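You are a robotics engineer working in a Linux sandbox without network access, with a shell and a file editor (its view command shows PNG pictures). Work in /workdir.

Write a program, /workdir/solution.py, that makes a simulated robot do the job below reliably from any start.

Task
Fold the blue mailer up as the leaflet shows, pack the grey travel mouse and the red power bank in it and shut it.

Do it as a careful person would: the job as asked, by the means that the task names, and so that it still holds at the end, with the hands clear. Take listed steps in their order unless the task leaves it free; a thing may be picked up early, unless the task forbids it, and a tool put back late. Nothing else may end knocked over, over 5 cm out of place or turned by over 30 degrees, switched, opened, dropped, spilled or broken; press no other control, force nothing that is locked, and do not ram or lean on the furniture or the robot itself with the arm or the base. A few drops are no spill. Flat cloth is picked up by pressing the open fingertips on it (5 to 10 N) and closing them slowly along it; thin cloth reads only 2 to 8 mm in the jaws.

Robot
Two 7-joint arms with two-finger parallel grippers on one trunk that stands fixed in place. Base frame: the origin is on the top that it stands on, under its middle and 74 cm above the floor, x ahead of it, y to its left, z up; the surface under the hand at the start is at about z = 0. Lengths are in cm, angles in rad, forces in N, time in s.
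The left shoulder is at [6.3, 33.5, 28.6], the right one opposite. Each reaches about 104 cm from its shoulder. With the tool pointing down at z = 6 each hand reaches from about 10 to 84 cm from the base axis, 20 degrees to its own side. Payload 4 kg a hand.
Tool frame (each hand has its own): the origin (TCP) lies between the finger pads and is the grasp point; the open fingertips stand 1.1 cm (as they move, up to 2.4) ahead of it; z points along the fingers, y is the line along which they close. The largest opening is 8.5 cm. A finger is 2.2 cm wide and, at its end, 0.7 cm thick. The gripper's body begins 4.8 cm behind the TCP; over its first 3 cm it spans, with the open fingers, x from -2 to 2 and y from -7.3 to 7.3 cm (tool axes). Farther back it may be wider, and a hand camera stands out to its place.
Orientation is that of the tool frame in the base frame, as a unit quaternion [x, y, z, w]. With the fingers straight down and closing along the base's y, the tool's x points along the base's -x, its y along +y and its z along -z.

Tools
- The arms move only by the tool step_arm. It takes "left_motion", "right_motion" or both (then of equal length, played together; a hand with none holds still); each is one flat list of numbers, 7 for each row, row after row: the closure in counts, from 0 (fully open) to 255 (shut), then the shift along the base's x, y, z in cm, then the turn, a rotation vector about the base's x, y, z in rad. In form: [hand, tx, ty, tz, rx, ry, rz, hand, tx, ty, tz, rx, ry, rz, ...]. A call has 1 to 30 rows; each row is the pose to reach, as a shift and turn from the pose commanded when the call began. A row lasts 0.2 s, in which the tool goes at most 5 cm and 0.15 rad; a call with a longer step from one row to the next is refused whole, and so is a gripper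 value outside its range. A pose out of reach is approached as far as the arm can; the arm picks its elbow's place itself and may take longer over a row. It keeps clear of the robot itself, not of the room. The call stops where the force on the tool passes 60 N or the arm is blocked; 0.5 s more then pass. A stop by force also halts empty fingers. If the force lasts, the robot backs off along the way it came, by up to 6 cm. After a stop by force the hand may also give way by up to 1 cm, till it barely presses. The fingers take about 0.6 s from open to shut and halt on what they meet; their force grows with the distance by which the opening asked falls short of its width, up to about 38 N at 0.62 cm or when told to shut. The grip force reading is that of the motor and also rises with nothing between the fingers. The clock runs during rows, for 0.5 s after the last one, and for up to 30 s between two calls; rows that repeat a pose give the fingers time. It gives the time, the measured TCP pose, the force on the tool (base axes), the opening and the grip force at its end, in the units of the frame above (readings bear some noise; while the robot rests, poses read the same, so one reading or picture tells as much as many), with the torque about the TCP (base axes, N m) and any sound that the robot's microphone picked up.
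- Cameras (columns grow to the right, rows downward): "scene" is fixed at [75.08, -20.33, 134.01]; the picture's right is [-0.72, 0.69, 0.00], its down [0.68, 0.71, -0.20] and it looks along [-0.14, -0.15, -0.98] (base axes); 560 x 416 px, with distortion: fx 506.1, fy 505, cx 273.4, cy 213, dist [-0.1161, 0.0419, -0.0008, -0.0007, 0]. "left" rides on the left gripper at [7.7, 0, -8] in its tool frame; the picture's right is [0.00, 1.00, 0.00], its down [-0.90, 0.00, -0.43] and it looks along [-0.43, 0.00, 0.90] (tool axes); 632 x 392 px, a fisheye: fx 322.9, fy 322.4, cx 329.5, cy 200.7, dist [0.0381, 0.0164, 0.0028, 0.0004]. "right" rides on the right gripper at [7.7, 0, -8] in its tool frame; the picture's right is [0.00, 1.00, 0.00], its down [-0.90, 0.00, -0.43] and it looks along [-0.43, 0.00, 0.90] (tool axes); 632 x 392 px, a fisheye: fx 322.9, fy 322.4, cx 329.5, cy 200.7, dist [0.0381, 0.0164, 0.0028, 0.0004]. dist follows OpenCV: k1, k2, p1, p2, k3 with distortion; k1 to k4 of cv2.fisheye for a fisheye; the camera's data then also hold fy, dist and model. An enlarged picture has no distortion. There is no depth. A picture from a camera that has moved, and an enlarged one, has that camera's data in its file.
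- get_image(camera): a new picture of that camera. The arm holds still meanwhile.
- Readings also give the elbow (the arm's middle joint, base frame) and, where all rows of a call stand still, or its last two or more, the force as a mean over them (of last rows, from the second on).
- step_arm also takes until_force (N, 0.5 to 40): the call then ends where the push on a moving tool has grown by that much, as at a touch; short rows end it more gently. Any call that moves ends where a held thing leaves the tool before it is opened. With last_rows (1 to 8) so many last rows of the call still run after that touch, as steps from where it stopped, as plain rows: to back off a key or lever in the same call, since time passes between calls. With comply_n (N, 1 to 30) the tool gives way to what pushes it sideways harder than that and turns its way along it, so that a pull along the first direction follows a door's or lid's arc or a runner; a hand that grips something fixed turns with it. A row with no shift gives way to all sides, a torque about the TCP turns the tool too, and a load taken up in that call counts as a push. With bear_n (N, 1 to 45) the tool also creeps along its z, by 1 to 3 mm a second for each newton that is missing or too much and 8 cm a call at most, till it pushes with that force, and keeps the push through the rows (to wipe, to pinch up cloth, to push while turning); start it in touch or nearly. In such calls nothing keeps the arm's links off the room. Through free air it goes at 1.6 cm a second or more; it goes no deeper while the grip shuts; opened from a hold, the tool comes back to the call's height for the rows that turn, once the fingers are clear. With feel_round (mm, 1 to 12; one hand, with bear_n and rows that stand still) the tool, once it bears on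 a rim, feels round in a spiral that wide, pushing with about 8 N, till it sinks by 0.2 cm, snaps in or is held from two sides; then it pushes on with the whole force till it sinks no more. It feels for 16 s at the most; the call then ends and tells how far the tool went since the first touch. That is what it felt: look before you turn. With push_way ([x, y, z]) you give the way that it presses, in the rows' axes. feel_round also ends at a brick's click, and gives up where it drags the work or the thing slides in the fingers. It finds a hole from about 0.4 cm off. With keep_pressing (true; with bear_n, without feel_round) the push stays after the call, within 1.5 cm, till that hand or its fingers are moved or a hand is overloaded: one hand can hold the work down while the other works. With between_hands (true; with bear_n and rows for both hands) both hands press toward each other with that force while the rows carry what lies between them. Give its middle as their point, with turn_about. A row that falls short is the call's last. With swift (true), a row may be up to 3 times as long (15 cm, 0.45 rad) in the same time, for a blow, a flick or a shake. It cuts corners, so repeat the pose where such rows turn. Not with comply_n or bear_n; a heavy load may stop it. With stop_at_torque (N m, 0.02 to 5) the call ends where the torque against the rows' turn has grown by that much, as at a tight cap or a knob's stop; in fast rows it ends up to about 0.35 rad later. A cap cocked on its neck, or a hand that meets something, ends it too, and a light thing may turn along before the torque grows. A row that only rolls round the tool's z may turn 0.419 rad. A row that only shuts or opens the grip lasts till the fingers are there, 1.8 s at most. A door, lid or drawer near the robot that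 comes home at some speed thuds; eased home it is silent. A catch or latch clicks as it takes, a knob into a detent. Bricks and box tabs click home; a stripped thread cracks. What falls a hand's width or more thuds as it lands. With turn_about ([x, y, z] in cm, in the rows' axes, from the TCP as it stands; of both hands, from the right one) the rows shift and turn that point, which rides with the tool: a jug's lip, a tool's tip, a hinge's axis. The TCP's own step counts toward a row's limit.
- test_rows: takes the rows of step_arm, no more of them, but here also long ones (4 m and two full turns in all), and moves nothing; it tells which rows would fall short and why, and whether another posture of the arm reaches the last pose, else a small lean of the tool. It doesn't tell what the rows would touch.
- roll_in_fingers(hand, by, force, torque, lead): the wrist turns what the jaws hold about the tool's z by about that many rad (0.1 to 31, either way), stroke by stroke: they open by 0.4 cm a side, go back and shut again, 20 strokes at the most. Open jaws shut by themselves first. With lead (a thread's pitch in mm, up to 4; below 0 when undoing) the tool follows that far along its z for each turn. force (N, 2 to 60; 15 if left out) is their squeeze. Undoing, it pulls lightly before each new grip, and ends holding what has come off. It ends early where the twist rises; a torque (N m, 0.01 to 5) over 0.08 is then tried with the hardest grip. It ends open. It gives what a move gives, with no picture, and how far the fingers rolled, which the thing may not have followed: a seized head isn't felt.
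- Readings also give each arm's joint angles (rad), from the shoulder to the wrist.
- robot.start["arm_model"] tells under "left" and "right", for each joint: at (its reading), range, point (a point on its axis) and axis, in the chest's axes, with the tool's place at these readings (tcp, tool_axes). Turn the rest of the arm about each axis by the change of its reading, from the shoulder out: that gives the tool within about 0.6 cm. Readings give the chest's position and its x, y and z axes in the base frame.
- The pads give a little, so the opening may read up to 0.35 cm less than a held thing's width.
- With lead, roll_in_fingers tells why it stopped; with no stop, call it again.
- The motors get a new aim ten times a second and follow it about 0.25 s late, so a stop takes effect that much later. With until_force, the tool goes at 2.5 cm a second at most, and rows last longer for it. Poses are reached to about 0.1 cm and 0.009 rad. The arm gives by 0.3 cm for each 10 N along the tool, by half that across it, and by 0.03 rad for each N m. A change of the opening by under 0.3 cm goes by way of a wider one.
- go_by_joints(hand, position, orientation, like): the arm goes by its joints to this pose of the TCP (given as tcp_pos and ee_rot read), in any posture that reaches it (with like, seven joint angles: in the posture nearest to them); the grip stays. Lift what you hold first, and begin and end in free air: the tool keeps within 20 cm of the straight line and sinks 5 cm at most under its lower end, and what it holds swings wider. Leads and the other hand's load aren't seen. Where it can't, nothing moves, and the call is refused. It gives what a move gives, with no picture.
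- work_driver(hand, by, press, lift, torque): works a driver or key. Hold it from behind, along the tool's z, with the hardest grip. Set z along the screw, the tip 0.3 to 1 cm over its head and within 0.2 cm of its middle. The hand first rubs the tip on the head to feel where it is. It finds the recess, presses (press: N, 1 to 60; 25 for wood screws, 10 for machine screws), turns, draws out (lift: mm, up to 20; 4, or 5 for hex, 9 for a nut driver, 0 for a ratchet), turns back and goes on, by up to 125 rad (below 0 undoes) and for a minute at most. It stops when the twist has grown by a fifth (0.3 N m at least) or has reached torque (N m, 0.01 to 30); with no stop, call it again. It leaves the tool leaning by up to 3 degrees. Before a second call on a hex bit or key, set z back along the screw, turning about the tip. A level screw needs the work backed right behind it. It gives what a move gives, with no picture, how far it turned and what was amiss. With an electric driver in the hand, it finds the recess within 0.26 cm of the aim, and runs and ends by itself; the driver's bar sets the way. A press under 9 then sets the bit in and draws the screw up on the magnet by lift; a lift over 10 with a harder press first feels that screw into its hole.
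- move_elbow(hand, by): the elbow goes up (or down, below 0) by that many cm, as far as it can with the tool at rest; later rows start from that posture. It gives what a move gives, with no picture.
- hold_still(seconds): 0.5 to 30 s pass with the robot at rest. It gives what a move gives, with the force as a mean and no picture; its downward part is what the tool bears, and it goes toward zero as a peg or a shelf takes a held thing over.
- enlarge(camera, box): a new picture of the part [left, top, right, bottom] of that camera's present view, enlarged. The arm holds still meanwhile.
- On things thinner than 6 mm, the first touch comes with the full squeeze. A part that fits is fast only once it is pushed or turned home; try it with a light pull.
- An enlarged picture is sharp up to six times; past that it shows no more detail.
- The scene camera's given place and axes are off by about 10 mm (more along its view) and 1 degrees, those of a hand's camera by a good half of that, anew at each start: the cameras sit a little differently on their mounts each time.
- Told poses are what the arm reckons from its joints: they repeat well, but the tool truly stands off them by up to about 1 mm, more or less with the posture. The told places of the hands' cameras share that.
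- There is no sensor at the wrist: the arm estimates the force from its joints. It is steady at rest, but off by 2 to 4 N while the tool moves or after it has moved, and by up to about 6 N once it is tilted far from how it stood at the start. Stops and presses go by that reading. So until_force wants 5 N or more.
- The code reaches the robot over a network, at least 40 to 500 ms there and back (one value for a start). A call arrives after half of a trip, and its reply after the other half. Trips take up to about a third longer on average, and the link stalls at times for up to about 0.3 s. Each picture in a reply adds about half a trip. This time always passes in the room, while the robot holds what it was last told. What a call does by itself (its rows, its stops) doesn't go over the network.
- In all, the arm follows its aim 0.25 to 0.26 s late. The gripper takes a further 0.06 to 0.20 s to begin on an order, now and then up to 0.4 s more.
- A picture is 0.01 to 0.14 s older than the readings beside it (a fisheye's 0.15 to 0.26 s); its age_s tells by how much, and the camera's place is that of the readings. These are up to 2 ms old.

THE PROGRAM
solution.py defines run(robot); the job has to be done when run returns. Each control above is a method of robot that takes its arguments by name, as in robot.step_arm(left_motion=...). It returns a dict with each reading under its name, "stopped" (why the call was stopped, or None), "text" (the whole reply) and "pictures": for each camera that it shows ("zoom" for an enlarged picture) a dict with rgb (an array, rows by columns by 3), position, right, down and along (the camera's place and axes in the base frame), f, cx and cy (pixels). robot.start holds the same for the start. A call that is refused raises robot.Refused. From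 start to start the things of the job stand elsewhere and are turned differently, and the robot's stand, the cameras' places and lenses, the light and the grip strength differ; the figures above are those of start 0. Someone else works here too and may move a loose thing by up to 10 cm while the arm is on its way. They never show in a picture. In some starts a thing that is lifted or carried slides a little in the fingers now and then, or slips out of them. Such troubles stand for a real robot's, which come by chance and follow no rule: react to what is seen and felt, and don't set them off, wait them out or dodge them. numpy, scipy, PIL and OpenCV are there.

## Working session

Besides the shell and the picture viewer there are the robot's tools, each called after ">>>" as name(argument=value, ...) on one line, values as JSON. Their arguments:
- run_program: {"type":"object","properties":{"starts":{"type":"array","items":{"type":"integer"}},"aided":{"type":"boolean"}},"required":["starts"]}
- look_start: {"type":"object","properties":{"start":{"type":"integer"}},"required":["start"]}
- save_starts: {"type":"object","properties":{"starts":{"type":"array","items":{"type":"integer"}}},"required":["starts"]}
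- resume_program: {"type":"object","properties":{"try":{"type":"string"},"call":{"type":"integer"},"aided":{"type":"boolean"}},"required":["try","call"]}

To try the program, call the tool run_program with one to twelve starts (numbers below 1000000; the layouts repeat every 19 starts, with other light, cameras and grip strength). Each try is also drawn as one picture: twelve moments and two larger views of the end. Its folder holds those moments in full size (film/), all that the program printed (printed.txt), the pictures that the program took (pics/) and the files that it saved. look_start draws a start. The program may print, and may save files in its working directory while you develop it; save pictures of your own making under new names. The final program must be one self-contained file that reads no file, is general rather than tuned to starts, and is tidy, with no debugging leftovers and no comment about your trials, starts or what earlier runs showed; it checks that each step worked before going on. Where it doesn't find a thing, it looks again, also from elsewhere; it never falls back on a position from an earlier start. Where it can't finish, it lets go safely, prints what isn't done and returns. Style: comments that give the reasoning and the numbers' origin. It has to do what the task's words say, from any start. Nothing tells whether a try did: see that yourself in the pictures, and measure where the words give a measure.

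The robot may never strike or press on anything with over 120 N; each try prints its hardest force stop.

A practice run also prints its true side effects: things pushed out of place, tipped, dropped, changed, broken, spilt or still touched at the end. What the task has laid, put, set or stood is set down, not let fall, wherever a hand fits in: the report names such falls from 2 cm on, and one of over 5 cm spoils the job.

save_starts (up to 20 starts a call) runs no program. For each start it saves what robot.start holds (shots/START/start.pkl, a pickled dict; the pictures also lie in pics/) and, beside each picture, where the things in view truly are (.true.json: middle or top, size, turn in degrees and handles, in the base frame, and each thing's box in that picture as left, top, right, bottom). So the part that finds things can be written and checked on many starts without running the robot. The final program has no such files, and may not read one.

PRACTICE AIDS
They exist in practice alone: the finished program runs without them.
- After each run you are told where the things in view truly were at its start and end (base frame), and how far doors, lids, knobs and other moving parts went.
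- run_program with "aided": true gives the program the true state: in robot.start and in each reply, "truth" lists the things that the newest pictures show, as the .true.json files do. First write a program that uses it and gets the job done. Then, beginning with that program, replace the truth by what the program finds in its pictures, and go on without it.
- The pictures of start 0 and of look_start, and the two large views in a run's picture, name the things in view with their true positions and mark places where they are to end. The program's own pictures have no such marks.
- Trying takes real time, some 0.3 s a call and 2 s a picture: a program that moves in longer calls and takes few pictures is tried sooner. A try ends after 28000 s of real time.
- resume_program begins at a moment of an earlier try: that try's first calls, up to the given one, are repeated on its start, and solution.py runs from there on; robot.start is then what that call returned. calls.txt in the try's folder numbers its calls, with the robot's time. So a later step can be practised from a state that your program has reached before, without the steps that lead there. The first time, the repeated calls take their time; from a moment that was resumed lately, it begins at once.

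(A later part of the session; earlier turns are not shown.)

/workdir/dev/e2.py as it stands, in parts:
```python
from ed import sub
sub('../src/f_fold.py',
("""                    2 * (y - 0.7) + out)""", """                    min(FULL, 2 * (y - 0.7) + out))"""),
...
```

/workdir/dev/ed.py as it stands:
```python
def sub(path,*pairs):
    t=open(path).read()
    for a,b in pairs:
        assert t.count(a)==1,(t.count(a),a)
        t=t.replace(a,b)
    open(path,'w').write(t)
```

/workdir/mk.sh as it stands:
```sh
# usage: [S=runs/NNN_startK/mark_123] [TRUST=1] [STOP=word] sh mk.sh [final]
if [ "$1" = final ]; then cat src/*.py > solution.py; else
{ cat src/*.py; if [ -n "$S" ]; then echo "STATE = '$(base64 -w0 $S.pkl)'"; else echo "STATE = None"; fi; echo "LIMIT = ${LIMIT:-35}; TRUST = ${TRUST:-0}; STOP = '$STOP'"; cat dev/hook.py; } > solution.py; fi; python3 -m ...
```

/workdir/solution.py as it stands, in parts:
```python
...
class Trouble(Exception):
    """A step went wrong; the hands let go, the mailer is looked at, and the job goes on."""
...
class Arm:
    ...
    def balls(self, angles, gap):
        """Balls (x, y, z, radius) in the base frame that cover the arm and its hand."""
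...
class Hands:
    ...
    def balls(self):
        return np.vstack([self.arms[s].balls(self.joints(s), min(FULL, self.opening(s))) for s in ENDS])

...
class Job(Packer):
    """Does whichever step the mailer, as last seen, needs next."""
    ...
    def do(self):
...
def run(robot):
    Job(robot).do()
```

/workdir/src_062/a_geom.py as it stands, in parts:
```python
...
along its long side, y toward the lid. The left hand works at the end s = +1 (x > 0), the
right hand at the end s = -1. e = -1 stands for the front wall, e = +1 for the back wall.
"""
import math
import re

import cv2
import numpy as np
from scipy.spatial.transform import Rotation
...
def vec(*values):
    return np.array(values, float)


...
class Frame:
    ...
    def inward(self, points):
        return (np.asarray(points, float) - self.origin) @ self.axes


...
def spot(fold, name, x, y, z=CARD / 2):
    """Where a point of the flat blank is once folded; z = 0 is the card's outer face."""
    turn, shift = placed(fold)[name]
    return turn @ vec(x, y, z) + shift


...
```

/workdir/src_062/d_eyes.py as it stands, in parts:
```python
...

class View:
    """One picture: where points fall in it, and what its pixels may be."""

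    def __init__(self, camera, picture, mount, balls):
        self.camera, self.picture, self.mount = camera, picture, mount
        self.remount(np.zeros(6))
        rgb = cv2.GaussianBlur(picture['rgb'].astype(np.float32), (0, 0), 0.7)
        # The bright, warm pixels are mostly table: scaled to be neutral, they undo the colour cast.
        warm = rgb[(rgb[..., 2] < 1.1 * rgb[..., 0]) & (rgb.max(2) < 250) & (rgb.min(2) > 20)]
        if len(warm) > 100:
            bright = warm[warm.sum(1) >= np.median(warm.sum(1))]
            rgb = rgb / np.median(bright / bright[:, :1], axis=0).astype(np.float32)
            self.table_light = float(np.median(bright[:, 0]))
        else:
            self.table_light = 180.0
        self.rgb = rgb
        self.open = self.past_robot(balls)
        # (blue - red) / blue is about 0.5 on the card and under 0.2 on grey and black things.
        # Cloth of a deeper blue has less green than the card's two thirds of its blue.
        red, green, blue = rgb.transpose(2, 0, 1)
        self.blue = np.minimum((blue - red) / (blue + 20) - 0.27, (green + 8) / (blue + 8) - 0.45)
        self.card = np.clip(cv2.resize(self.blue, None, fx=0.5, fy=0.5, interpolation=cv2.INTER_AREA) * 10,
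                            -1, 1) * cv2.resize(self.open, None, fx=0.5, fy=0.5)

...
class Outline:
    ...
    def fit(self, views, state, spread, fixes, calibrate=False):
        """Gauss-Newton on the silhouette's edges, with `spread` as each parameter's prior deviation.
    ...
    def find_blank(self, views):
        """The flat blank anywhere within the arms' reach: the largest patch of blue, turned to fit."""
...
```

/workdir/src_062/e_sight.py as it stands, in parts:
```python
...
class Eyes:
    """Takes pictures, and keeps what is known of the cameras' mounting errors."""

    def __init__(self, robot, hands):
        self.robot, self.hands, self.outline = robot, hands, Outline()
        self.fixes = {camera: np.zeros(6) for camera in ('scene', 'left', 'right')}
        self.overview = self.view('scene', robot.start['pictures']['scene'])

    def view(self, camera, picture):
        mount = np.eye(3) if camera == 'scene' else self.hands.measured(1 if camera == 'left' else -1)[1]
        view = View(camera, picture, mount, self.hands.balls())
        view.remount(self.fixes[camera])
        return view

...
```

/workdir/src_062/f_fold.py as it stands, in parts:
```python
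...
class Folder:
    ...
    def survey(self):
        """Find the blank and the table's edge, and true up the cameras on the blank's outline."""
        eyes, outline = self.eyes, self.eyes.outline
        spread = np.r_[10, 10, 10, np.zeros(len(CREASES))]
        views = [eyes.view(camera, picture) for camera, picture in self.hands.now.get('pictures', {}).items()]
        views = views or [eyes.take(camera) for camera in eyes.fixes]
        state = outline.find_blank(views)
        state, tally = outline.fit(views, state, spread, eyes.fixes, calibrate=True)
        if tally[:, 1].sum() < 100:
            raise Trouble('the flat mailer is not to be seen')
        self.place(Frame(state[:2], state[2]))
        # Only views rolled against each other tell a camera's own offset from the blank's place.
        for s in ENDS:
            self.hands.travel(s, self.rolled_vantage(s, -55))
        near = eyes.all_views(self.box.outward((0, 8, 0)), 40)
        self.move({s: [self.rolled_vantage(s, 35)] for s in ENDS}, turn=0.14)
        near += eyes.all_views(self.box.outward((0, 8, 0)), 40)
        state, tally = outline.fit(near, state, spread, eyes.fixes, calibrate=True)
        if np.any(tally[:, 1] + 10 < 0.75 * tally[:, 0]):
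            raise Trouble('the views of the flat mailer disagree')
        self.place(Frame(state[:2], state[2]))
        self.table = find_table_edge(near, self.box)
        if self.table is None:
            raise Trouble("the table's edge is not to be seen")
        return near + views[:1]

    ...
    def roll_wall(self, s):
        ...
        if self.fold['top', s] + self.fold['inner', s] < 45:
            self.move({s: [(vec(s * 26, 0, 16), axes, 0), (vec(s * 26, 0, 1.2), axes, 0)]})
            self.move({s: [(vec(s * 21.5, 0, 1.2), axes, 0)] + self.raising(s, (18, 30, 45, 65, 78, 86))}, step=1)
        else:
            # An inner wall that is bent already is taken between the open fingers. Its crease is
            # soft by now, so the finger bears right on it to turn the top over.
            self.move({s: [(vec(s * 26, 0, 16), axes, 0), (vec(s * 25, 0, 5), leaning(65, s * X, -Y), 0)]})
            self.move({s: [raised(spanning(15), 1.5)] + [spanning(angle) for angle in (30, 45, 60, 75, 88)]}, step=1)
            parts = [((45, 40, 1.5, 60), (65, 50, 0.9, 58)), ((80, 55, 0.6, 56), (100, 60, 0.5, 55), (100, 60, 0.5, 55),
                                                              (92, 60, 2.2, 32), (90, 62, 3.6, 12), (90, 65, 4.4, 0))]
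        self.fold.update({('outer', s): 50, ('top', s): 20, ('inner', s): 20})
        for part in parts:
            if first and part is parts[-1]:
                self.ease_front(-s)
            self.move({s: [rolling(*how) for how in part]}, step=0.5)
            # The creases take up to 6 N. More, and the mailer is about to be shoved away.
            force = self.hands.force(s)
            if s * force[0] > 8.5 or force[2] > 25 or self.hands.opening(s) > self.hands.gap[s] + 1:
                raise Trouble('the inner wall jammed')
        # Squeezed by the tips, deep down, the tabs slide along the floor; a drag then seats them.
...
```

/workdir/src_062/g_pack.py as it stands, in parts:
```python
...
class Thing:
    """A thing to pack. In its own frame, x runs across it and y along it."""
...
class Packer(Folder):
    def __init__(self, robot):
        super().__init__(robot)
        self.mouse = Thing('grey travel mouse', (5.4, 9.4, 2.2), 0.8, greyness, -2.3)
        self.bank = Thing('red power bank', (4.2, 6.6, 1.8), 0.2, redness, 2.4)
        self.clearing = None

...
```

View /workdir/pics/s.png

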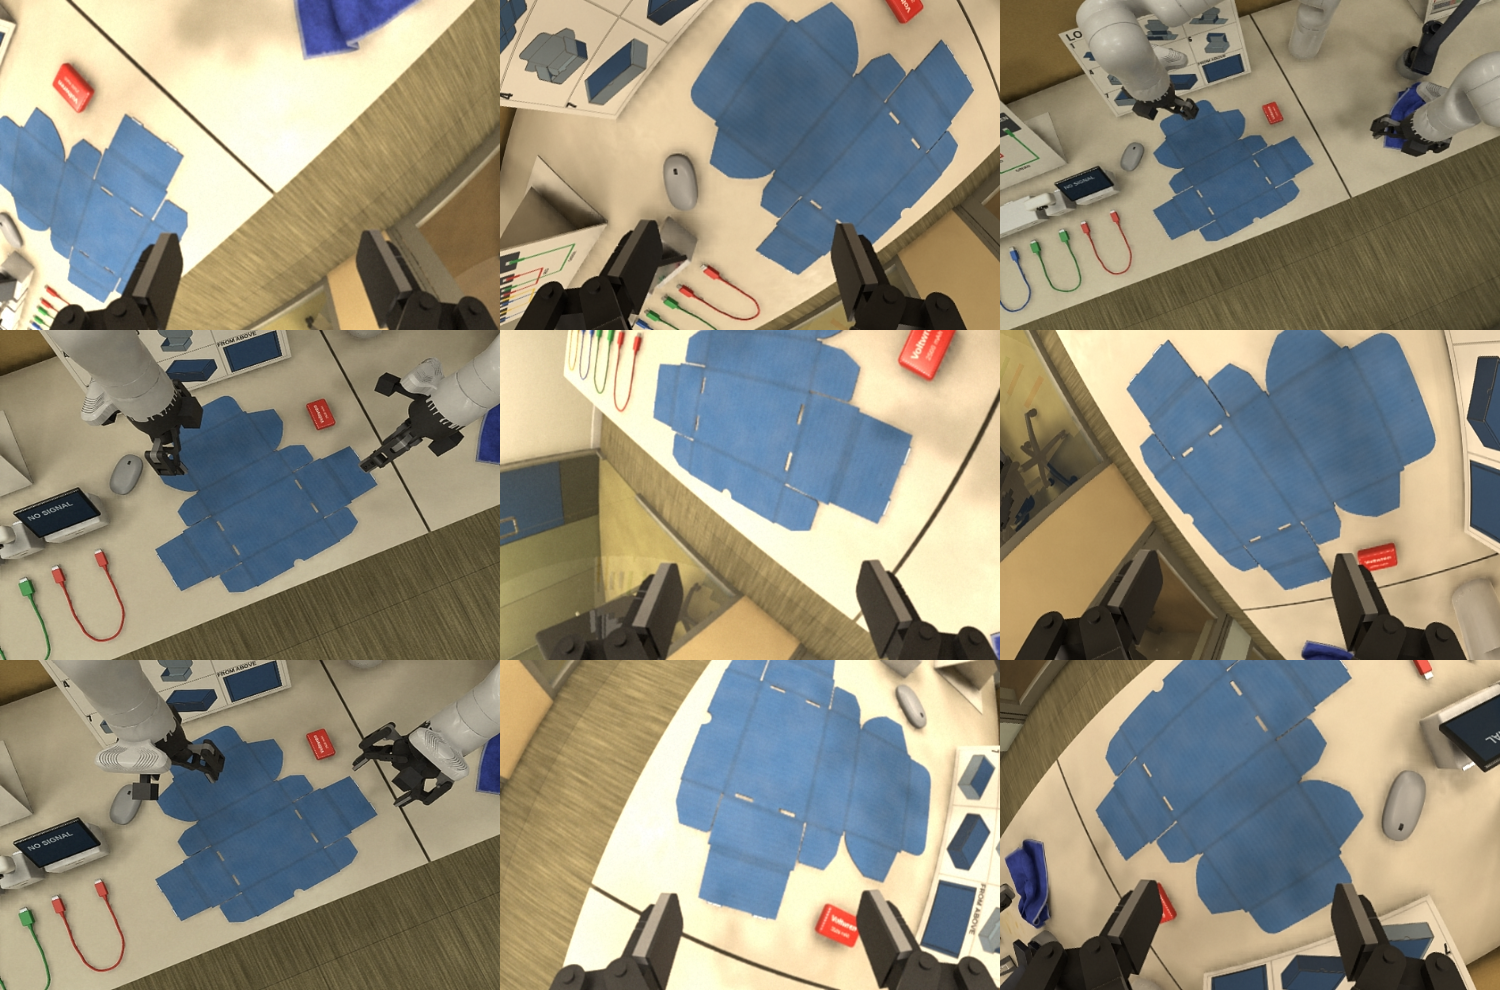

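View /workdir/runs/062_start60/film.png

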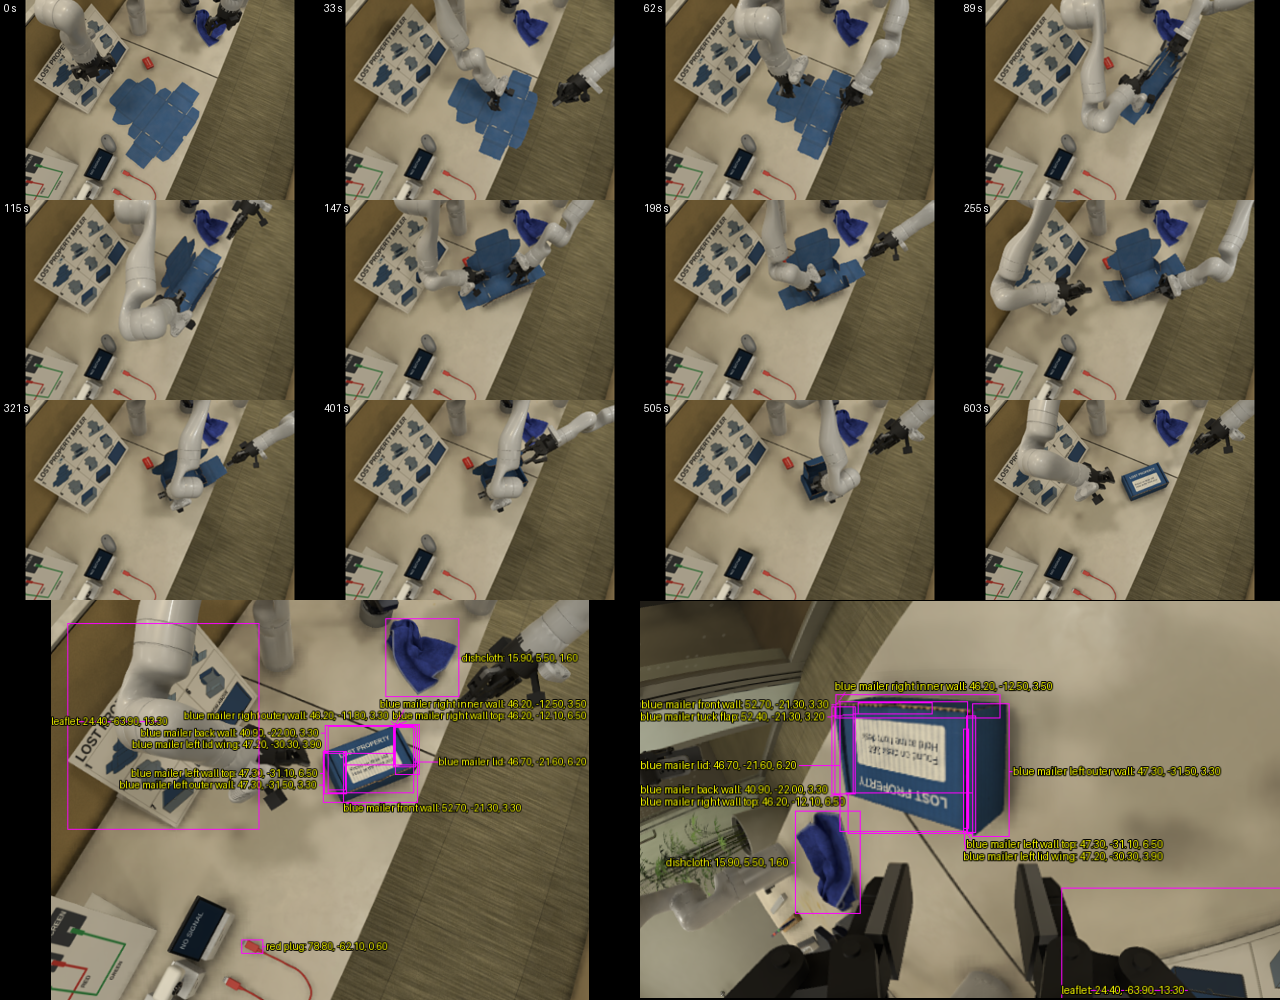

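```bash
cd /workdir; cat > dev/wb.py <<'EOF'
import sys,glob,json,cv2,numpy as np
sys.path.insert(0,'/workdir')
import importlib, solution as S
def load(f):
    d=json.load(open(f[:-4]+'.json')); d['rgb']=cv2.imread(f)[...,::-1].copy(); return d
def view(f):
    d=load(f); cam='scene' if ('scene' in f or 'zoom' in f) else 'left'
    return S.View(cam,d,np.eye(3),np.zeros((0,4)))
if __name__=='__main__':
    ims=[]
    for f in sys.argv[1:]:
        v=view(f); raw=v.picture['rgb']
        print(f, v.table_light, (raw.max(2)>=250).mean().round(2), (raw.min(2)>=250).mean().round(2), np.median(v.rgb/np.maximum(cv2.GaussianBlur(raw.astype(np.float32),(0,0),.7),1),axis=(0,1)).round(2))
        b=np.clip(128+v.blue*600,0,255).astype(np.uint8)
        ims.append(np.hstack([cv2.resize(np.clip(v.rgb,0,255).astype(np.uint8)[...,::-1],(500,330)),cv2.resize(cv2.applyColorMap(b,cv2.COLORMAP_JET),(500,330))]))
    cv2.imwrite('/workdir/pics/s.png',np.vstack(ims))
EOF
cat runs/062_start72/pics/006_left.json | head -c 600; python3 dev/wb.py runs/062_start72/pics/{006_left,010_left,007_right}.png
```

```text
{"position": [35.67, -25.26, 30.49], "right": [-0.7733, 0.3002, -0.5585], "down": [0.202, 0.9515, 0.2317], "along": [0.6011, 0.0664, -0.7964], "f": 322.9, "cx": 329.5, "cy": 200.7, "fy": 322.4, "dist": [0.0381, 0.0164, 0.0028, 0.0004], "model": "fisheye", "age_s": 0.202}runs/062_start72/pics/006_left.png 220.3252410888672 0.24 0.0 [1.   1.13 1.41]
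runs/062_start72/pics/010_left.png 186.97821044921875 0.3 0.0 [1.   1.14 1.68]
runs/062_start72/pics/007_right.png 210.28924560546875 0.07 0.0 [1.   1.13 1.42]
```

View /workdir/pics/s.png

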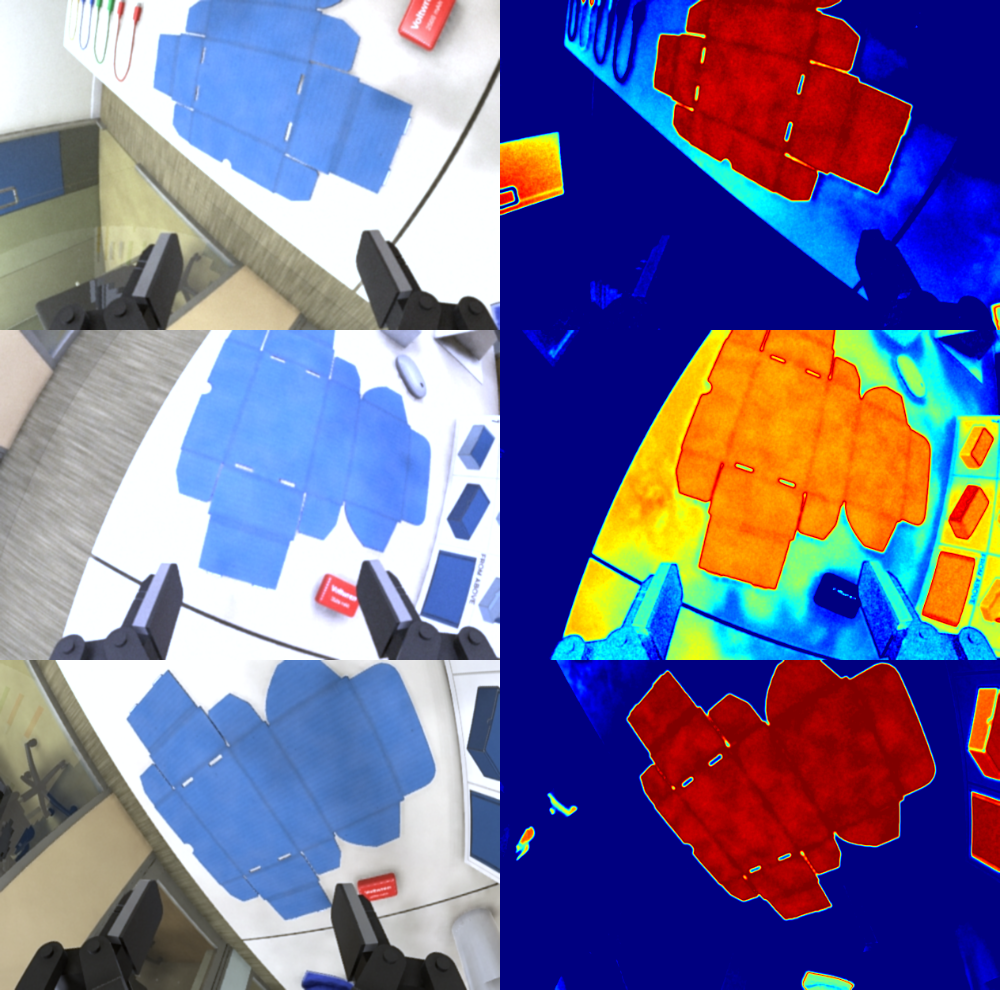

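```bash
cd /workdir/dev; cat > e3.py <<'EOF'
from ed import sub
sub('../src/d_eyes.py',
("""        rgb = cv2.GaussianBlur(picture['rgb'].astype(np.float32), (0, 0), 0.7)
        # The bright, warm pixels are mostly table: scaled to be neutral, they undo the colour cast.
        warm = rgb[(rgb[..., 2] < 1.1 * rgb[..., 0]) & (rgb.max(2) < 250) & (rgb.min(2) > 20)]
        if len(warm) > 100:
            bright = warm[warm.sum(1) >= np.median(warm.sum(1))]
            rgb = rgb / np.median(bright / bright[:, :1], axis=0).astype(np.float32)
            self.table_light = float(np.median(bright[:, 0]))
        else:
            self.table_light = 180.0
        self.rgb = rgb
""", """        self.rgb, self.table_light = balanced(picture['rgb'])
"""),
("""        red, green, blue = rgb.transpose(2, 0, 1)
        self.blue""", """        red, green, blue = self.rgb.transpose(2, 0, 1)
        self.blue"""),
("""class View:
""", '''def balanced(rgb):
    """A picture freed of its colour cast, and how bright the table is in it.

    The brighter half of the warm pixels is mostly table, which is scaled to be neutral.
    """
    rgb = cv2.GaussianBlur(rgb.astype(np.float32), (0, 0), 0.7)
    light, clipped = rgb.sum(2), rgb > 247
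    warm = (rgb[..., 2] < 1.1 * rgb[..., 0]) & (rgb.min(2) > 20)
    whole = warm & ~clipped.any(2)
    if whole.sum() < 100:
        return rgb, 180.0
    # Overexposed pixels tell nothing of the cast; if most are, the brightest of the rest have to do.
    least = np.median(light[warm])
    table = rgb[whole & (light >= min(least, np.percentile(light[whole], 90)))]
    rgb = rgb / np.median(table / table[:, :1], axis=0).astype(np.float32)
    # On the warm table red is clipped first, which would make it look blue.
    rgb = np.where(clipped, rgb.max(2, keepdims=True), rgb)
    return rgb, float(np.median(rgb[warm & (light >= least), 0]))


class View:
'''))
sub('../src/f_fold.py',
("""        if np.any(tally[:, 1] + 10 < 0.75 * tally[:, 0]):
            raise Trouble('the views of the flat mailer disagree')
""", """        # A single spoilt view is done without.
        agreeing = [view for view, (shown, fitting) in zip(near, tally) if fitting + 10 >= 0.75 * shown]
        if len(agreeing) < len(near) - 1:
            raise Trouble('the views of the flat mailer disagree')
        if len(agreeing) < len(near):
            near, state = agreeing, outline.fit(agreeing, state, spread, eyes.fixes, calibrate=True)[0]
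"""))
EOF
python3 e3.py; cd ..; sh mk.sh final; cat > dev/wb2.py <<'EOF'
import sys,glob,cv2,numpy as np
sys.path.insert(0,'/workdir')
import solution as S
from multiprocessing import Pool
def old(rgb):
    rgb = cv2.GaussianBlur(rgb.astype(np.float32), (0, 0), 0.7)
    warm = rgb[(rgb[..., 2] < 1.1 * rgb[..., 0]) & (rgb.max(2) < 250) & (rgb.min(2) > 20)]
    b = warm[warm.sum(1) >= np.median(warm.sum(1))]
    return 1/np.median(b / b[:, :1], axis=0)[2], np.median(b[:,0])
def one(run):
    cv2.setNumThreads(1)
    out=run[5:]
    for cam in ('left','right','zoom'):
        rows=[]
        for f in sorted(glob.glob(run+'/pics/*%s.png'%cam))[::2]:
            raw=cv2.imread(f)[...,::-1].copy(); rgb,tl=S.balanced(raw)
            g=np.median(rgb[::5,::5,2]/np.maximum(cv2.GaussianBlur(raw.astype(np.float32),(0,0),.7)[::5,::5,2],1))
            rows.append((*old(raw),g,tl,(raw.max(2)>247).mean()))
        r=np.array(rows)
        out+=' | %s clip%.2f old %.2f-%.2f new %.2f-%.2f dl%.2f'%(cam[0],r[:,4].max(),r[:,0].min(),r[:,0].max(),r[:,2].min(),r[:,2].max(),(r[:,3]/r[:,1]).max())
    return out
with Pool(6) as p:
    for o in p.map(one,sorted(glob.glob('runs/06[02]_start*'))): print(o)
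EOF
nproc; time python3 dev/wb2.py; python3 dev/wb.py runs/062_start72/pics/{006_left,010_left,000_left}.png
```

```text
2
060_start21 | l clip0.00 old 1.36-1.39 new 1.36-1.39 dl1.00 | r clip0.00 old 1.24-1.26 new 1.24-1.26 dl1.00 | z clip0.00 old 1.41-1.44 new 1.41-1.44 dl1.00
060_start40 | l clip0.00 old 1.26-1.28 new 1.26-1.28 dl1.00 | r clip0.09 old 1.39-1.41 new 1.39-1.41 dl1.02 | z clip0.00 old 1.34-1.36 new 1.34-1.36 dl1.00
060_start42 | l clip0.00 old 1.27-1.58 new 1.27-1.58 dl1.00 | r clip0.00 old 1.31-1.32 new 1.31-1.32 dl1.00 | z clip0.00 old 1.31-1.32 new 1.31-1.32 dl1.00
060_start43 | l clip0.02 old 1.39-1.42 new 1.39-1.42 dl1.01 | r clip0.00 old 1.26-1.28 new 1.26-1.28 dl1.00 | z clip0.00 old 1.36-1.37 new 1.36-1.37 dl1.00
060_start44 | l clip0.02 old 1.40-1.46 new 1.40-1.46 dl1.00 | r clip0.00 old 1.32-1.33 new 1.32-1.33 dl1.00 | z clip0.00 old 1.34-1.38 new 1.34-1.38 dl1.00
060_start45 | l clip0.00 old 1.49-1.53 new 1.49-1.53 dl1.00 | r clip0.00 old 1.32-1.35 new 1.32-1.35 dl1.00 | z clip0.00 old 1.33-1.36 new 1.33-1.36 dl1.00
060_start46 | l clip0.00 old 1.23-1.25 new 1.23-1.25 dl1.00 | r clip0.00 old 1.28-1.30 new 1.28-1.30 dl1.00 | z clip0.00 old 1.31-1.33 new 1.31-1.33 dl1.00
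060_start47 | l clip0.00 old 1.36-1.71 new 1.36-1.71 dl1.00 | r clip0.00 old 1.38-1.40 new 1.38-1.40 dl1.00 | z clip0.00 old 1.37-1.38 new 1.37-1.38 dl1.00
060_start52 | l clip0.07 old 1.29-1.66 new 1.29-1.67 dl2.51 | r clip0.04 old 1.26-1.27 new 1.26-1.27 dl1.01 | z clip0.01 old 1.24-1.27 new 1.24-1.27 dl1.00
060_start54 | l clip0.00 old 1.37-1.39 new 1.37-1.39 dl1.00 | r clip0.00 old 1.33-1.35 new 1.33-1.35 dl1.00 | z clip0.00 old 1.35-1.36 new 1.35-1.36 dl1.00
060_start55 | l clip0.00 old 1.32-1.35 new 1.32-1.35 dl1.00 | r clip0.00 old 1.30-1.33 new 1.30-1.33 dl1.00 | z clip0.00 old 1.37-1.39 new 1.37-1.39 dl1.00
060_start56 | l clip0.00 old 1.43-1.46 new 1.43-1.46 dl1.00 | r clip0.00 old 1.31-1.35 new 1.31-1.35 dl1.00 | z clip0.00 old 1.35-1.37 new 1.35-1.37 dl1.00
062_start57 | l clip0.02 old 1.40-1.44 new 1.40-1.44 dl1.00 | r clip0.00 old 1.34-1.36 new 1.34-1.36 dl1.00 | z clip0.08 old 1.30-1.32 new 1.30-1.32 dl1.02
062_start58 | l clip0.00 old 1.35-1.40 new 1.35-1.40 dl1.00 | r clip0.00 old 1.35-1.37 new 1.35-1.37 dl1.00 | z clip0.00 old 1.33-1.36 new 1.33-1.36 dl1.00
062_start60 | l clip0.00 old 1.18-1.22 new 1.18-1.22 dl1.00 | r clip0.00 old 1.37-1.40 new 1.37-1.40 dl1.00 | z clip0.00 old 1.13-1.27 new 1.13-1.27 dl1.00
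062_start61 | l clip0.00 old 1.36-1.39 new 1.36-1.39 dl1.00 | r clip0.00 old 1.34-1.37 new 1.34-1.37 dl1.00 | z clip0.00 old 1.20-1.22 new 1.20-1.22 dl1.00
062_start64 | l clip0.00 old 1.25-1.27 new 1.25-1.27 dl1.00 | r clip0.05 old 1.23-1.24 new 1.23-1.24 dl1.01 | z clip0.00 old 1.27-1.31 new 1.27-1.31 dl1.00
062_start65 | l clip0.00 old 1.36-1.42 new 1.36-1.42 dl1.00 | r clip0.00 old 1.38-1.40 new 1.38-1.40 dl1.00 | z clip0.00 old 1.40-1.43 new 1.40-1.43 dl1.00
062_start66 | l clip0.00 old 1.35-1.41 new 1.35-1.41 dl1.00 | r clip0.00 old 1.33-1.38 new 1.33-1.38 dl1.00 | z clip0.00 old 1.28-1.30 new 1.28-1.30 dl1.00
062_start67 | l clip0.00 old 1.38-1.43 new 1.38-1.43 dl1.00 | r clip0.00 old 1.42-1.46 new 1.42-1.46 dl1.00 | z clip0.00 old 1.30-1.32 new 1.30-1.32 dl1.00
062_start68 | l clip0.01 old 1.24-1.46 new 1.24-1.46 dl1.00 | r clip0.16 old 1.31-1.34 new 1.31-1.34 dl1.07 | z clip0.00 old 1.29-1.31 new 1.29-1.31 dl1.00
062_start69 | l clip0.02 old 1.42-1.44 new 1.42-1.44 dl1.01 | r clip0.01 old 1.34-1.36 new 1.34-1.36 dl1.00 | z clip0.00 old 1.35-1.37 new 1.35-1.37 dl1.00
062_start70 | l clip0.00 old 1.65-2.12 new 1.65-2.12 dl1.00 | r clip0.00 old 1.31-1.34 new 1.31-1.34 dl1.00 | z clip0.00 old 1.30-1.33 new 1.30-1.33 dl1.00
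062_start72 | l clip0.34 old 1.40-1.70 new 1.28-1.40 dl1.57 | r clip0.02 old 1.39-1.42 new 1.39-1.42 dl1.01 | z clip0.00 old 1.29-1.29 new 1.29-1.29 dl1.00
runs/062_start72/pics/006_left.png 271.2922058105469 0.24 0.0 [1.   1.11 1.39]
runs/062_start72/pics/010_left.png 277.81170654296875 0.3 0.0 [1.   1.1  1.33]
runs/062_start72/pics/000_left.png 284.86895751953125 0.33 0.0 [1.   1.12 1.4 ]
real	0m46.104s
user	1m26.057s
sys	0m3.273s
```

View /workdir/pics/s.png

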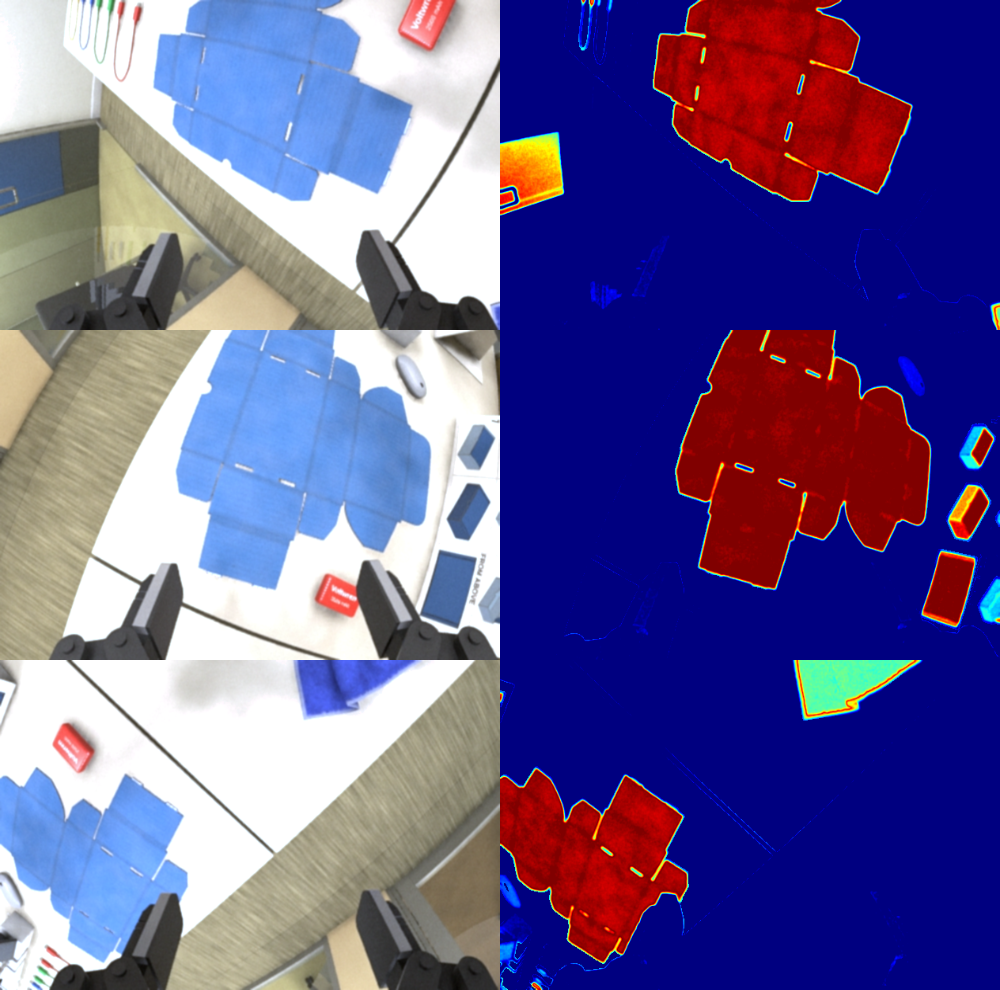

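```bash
cd /workdir/dev; cat > e4.py <<'EOF'
from ed import sub
sub('../src/d_eyes.py',
("def balanced(rgb):", "def balanced(rgb, casts):"),
("""    The brighter half of the warm pixels is mostly table, which is scaled to be neutral.
""", """    The brighter half of the warm pixels is mostly table, which is scaled to be neutral. A close
    view may show little table, so the camera's `casts` are collected and their median is used.
"""),
("""    rgb = rgb / np.median(table / table[:, :1], axis=0).astype(np.float32)
""", """    casts.append(np.median(table / table[:, :1], axis=0))
    rgb = rgb / np.median(casts, axis=0).astype(np.float32)
"""),
("def __init__(self, camera, picture, mount, balls):", "def __init__(self, camera, picture, mount, balls, casts):"),
("balanced(picture['rgb'])", "balanced(picture['rgb'], casts)"))
sub('../src/e_sight.py',
("""        self.overview = self.view(""", """        self.casts = {camera: [] for camera in self.fixes}
        self.overview = self.view("""),
("self.hands.balls())", "self.hands.balls(), self.casts[camera])"),
("known of the cameras' mounting errors.", "known of the cameras' mounting errors and colour casts."))
EOF
python3 e4.py; cd ..; sh mk.sh final; python3 -m pyflakes solution.py 2>&1 | head; awk 'length>125' solution.py | wc -l; grep -n -i "start [0-9]\|trial\b\|earlier\|debug\|truth\|open(" solution.py | cut -c1-140; python3 - <<'EOF'
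import pickle,glob,sys
sys.path.insert(0,'.')
import solution as S, numpy as np
# smoke test of the picture path on saved starts
for f in sorted(glob.glob('shots/*/start.pkl'))[:6]:
    st=pickle.load(open(f,'rb'))
    class R: start=st
    j=S.Job(R()); e=j.eyes
    views=[e.view(c,p) for c,p in st['pictures'].items()]
    s=e.outline.find_blank(views); s,t=e.outline.fit(views,s,np.r_[10,10,10,np.zeros(len(S.CREASES))],e.fixes,calibrate=True)
    print(f,s[:3].round(1),t.tolist())
EOF
```

```text
python3.13: No module named pyflakes
1
513:                    trial = best.copy()
514:                    trial[i] += step
515:                    value = score(trial)
517:                        best, top = trial, value
720:        def cover(trial):
722:            return outline.cover(views, trial) - np.abs(trial - expected)[3:].sum()
shots/0/start.pkl [ 61.9 -34.7 115.1] [[196, 196], [200, 200], [209, 208]]
shots/1/start.pkl [ 61.4 -38.3 132.8] [[217, 217], [201, 201], [134, 134]]
shots/10/start.pkl [ 58.  -34.1 129.1] [[217, 217], [206, 206], [103, 103]]
shots/11/start.pkl [ 52.7 -33.7 142.1] [[200, 200], [165, 165], [117, 117]]
shots/12/start.pkl [ 55.5 -37.1 103.3] [[218, 218], [173, 170], [159, 157]]
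shots/13/start.pkl [ 56.3 -32.2 126.3] [[209, 209], [187, 187], [205, 205]]
```

```bash
cd /workdir; awk 'length>120 {print FILENAME": "FNR": "$0}' src/*.py; awk '/def press_ears/,/def ease_front/' src/f_fold.py; python3 - <<'EOF'
import ast,re
src=open('solution.py').read(); t=ast.parse(src)
names=[n.name for n in ast.walk(t) if isinstance(n,(ast.FunctionDef,ast.ClassDef))]+[x.id for n in t.body if isinstance(n,ast.Assign) for tg in n.targets for x in ast.walk(tg) if isinstance(x,ast.Name)]
print('unused', [n for n in names if len(re.findall(r'\b%s\b'%n,src))<2])
EOF
```

```text
src/f_fold.py: 571:         stop = [(vec(14, 8, 30), axes, 5), (vec(10, 14, 25), axes, 5), (vec(0, 11, 3.6), axes, 5), (vec(0, 7.2, 3.6), axes, 5)]
src/g_pack.py: 157:                 beyond = np.max(self.table.inward(low[:, :3])[:, 1] + low[:, 3] - 0.3 * low[:, 2] - back, initial=beyond)
    def press_ears(self, s):
        """Hand s presses its two ears down. That stands both long walls up, and pins the mailer.

        An ear meets the floor with its wall at 92 degrees, where the lid's wing is in the way of the
        wall that is rolled. So the back finger lets its ear back to about 88. Gives the way off.
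        """
        def on_ears(wall, depth):
            # Under the lid's weight the back wall leans out farther; its finger starts farther out too.
            _, y, z = spot({('wall', 1): wall, ('ear', 1, 1): 90}, ('ear', 1, 1), 13.6, 10.93)
            out = np.interp(wall, (first, 92), (0.1 * lag, 0))
            return (vec(s * 9.8, out / 2, z - depth), leaning(np.interp(wall, (78, 92), (0, 9)), -Y, -s * X),
                    min(FULL, 2 * (y - 0.7) + out))

        def check(height, wall=90):
            if self.hands.pose(s, measured=True)[0][2] < height or wall < 68:
                self.least_ear[s] = 75
                raise Trouble('an ear slipped from under the fingers')

        first = wall = float(np.clip((self.fold['wall', 1] + self.fold['wall', -1]) / 2, 60, 85))
        lag = np.clip(wall - self.fold['wall', 1], 0, 6)
        self.move({s: [on_ears(wall, -11), on_ears(wall, -3), on_ears(wall, -0.6)]}, step=2)
        self.move({s: [on_ears(wall, -0.6)] * 6}, bear_n=10)
        self.move({s: [on_ears(angle, np.interp(angle, (78, 92), (0.3, 0.6)))
                       for angle in (*np.linspace(wall, 92, 5)[1:], 92)]}, step=0.5)
        self.move({s: [self.hands.pose(s)] * 4}, bear_n=20)
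        # On both ears the fingertips stand 4.3 to 4.5 cm high, on one alone at most 3.7.
        check(3.95)

        def ease(share):
            tip, axes, gap = self.hands.pose(s)
            self.move({s: [(tip + share * vec(0, 0.3, 0.15), rot(X, 5 * share) @ axes, gap + 0.6 * share)] * 5},
                      bear_n=20, keep_pressing=True)

        ease(1)
        ease(1)
        self.look({('wall', -1): 90, ('wall', 1): 88}, stand_back=False)
        if self.fold['wall', 1] > 91:
            ease(0.5)
        check(3.85, min(self.fold['wall', 1], self.fold['wall', -1]))
        return [raised(self.hands.pose(s), 6), on_ears(92, -12)]

    def ease_front(self, s):
unused ['run']
```

```bash
cd /workdir/dev; cat > e5.py <<'EOF'
from ed import sub
sub('../src/f_fold.py',
("""        stop = [(vec(14, 8, 30), axes, 5), (vec(10, 14, 25), axes, 5), (vec(0, 11, 3.6), axes, 5), (vec(0, 7.2, 3.6), axes, 5)]
""", """        stop = [(vec(*tip), axes, 5) for tip in ((14, 8, 30), (10, 14, 25), (0, 11, 3.6), (0, 7.2, 3.6))]
"""),
("""            # Under the lid's weight the back wall leans out farther; its finger starts farther out too.
            _, y, z = spot({('wall', 1): wall, ('ear', 1, 1): 90}, ('ear', 1, 1), 13.6, 10.93)
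""", """            # The fingers follow a point of the ears' top edges, 1.15 cm short of their corners.
            _, y, z = spot({('wall', 1): wall, ('ear', 1, 1): 90}, ('ear', 1, 1), 13.6, 10.93)
            # Under the lid's weight the back wall lags, which puts its ear 0.1 cm a degree farther out.
"""),
("""            parts = [((45, 40, 1.5, 60), (65, 50, 0.9, 58)), ((80, 55, 0.6, 56), (100, 60, 0.5, 55), (100, 60, 0.5, 55),
                                                              (92, 60, 2.2, 32), (90, 62, 3.6, 12), (90, 65, 4.4, 0))]
""", """            parts = [((45, 40, 1.5, 60), (65, 50, 0.9, 58)),
                     ((80, 55, 0.6, 56), (100, 60, 0.5, 55), (100, 60, 0.5, 55),
                      (92, 60, 2.2, 32), (90, 62, 3.6, 12), (90, 65, 4.4, 0))]
"""))
sub('../src/g_pack.py',
("""                beyond = np.max(self.table.inward(low[:, :3])[:, 1] + low[:, 3] - 0.3 * low[:, 2] - back, initial=beyond)
""", """                depth = self.table.inward(low[:, :3])[:, 1] + low[:, 3] - 0.3 * low[:, 2]
                beyond = np.max(depth - back, initial=beyond)
"""),
("""        self.mouse = Thing(""", """        # Width, length and height are the things' own; the slots leave room for both side by side.
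        self.mouse = Thing("""))
sub('../src/a_geom.py',
("""e = +1 for the back wall.
""", """e = +1 for the back wall.
Touching poses follow from the blank's outline and the fingers' size; the points between them
lead the gripper's body and its camera round the panels that stand by then.

After each step the mailer's place and crease angles are measured in the pictures, and they
decide what comes next: a step that didn't work is done again.
"""))
EOF
python3 e5.py; cd ..; LIMIT=45 sh mk.sh; cd dev; timeout 200 python3 mock.py 12 0 2>&1 | tail -2; timeout 100 python3 mock2.py 2>&1 | tail -2; cd ..; sh mk.sh final; tail -3 solution.py; md5sum solution.py
```

```text
0 rolling the inner wall at the left
0 creasing the tuck flap l 10 [-6, 46, -16, 135, -101, 71, 2] s12 crease_tuck:8
17 | q2 lean25 n17 | q0 lean12 n4 [r 8 lead:1]| 4s
18 | q0 lean25 n18 | q3 lean25 n5 | 4s

def run(robot):
    Job(robot).do()
9fd2af38a9e9c8b5c9dacd7f9ddb34c6  solution.py
```

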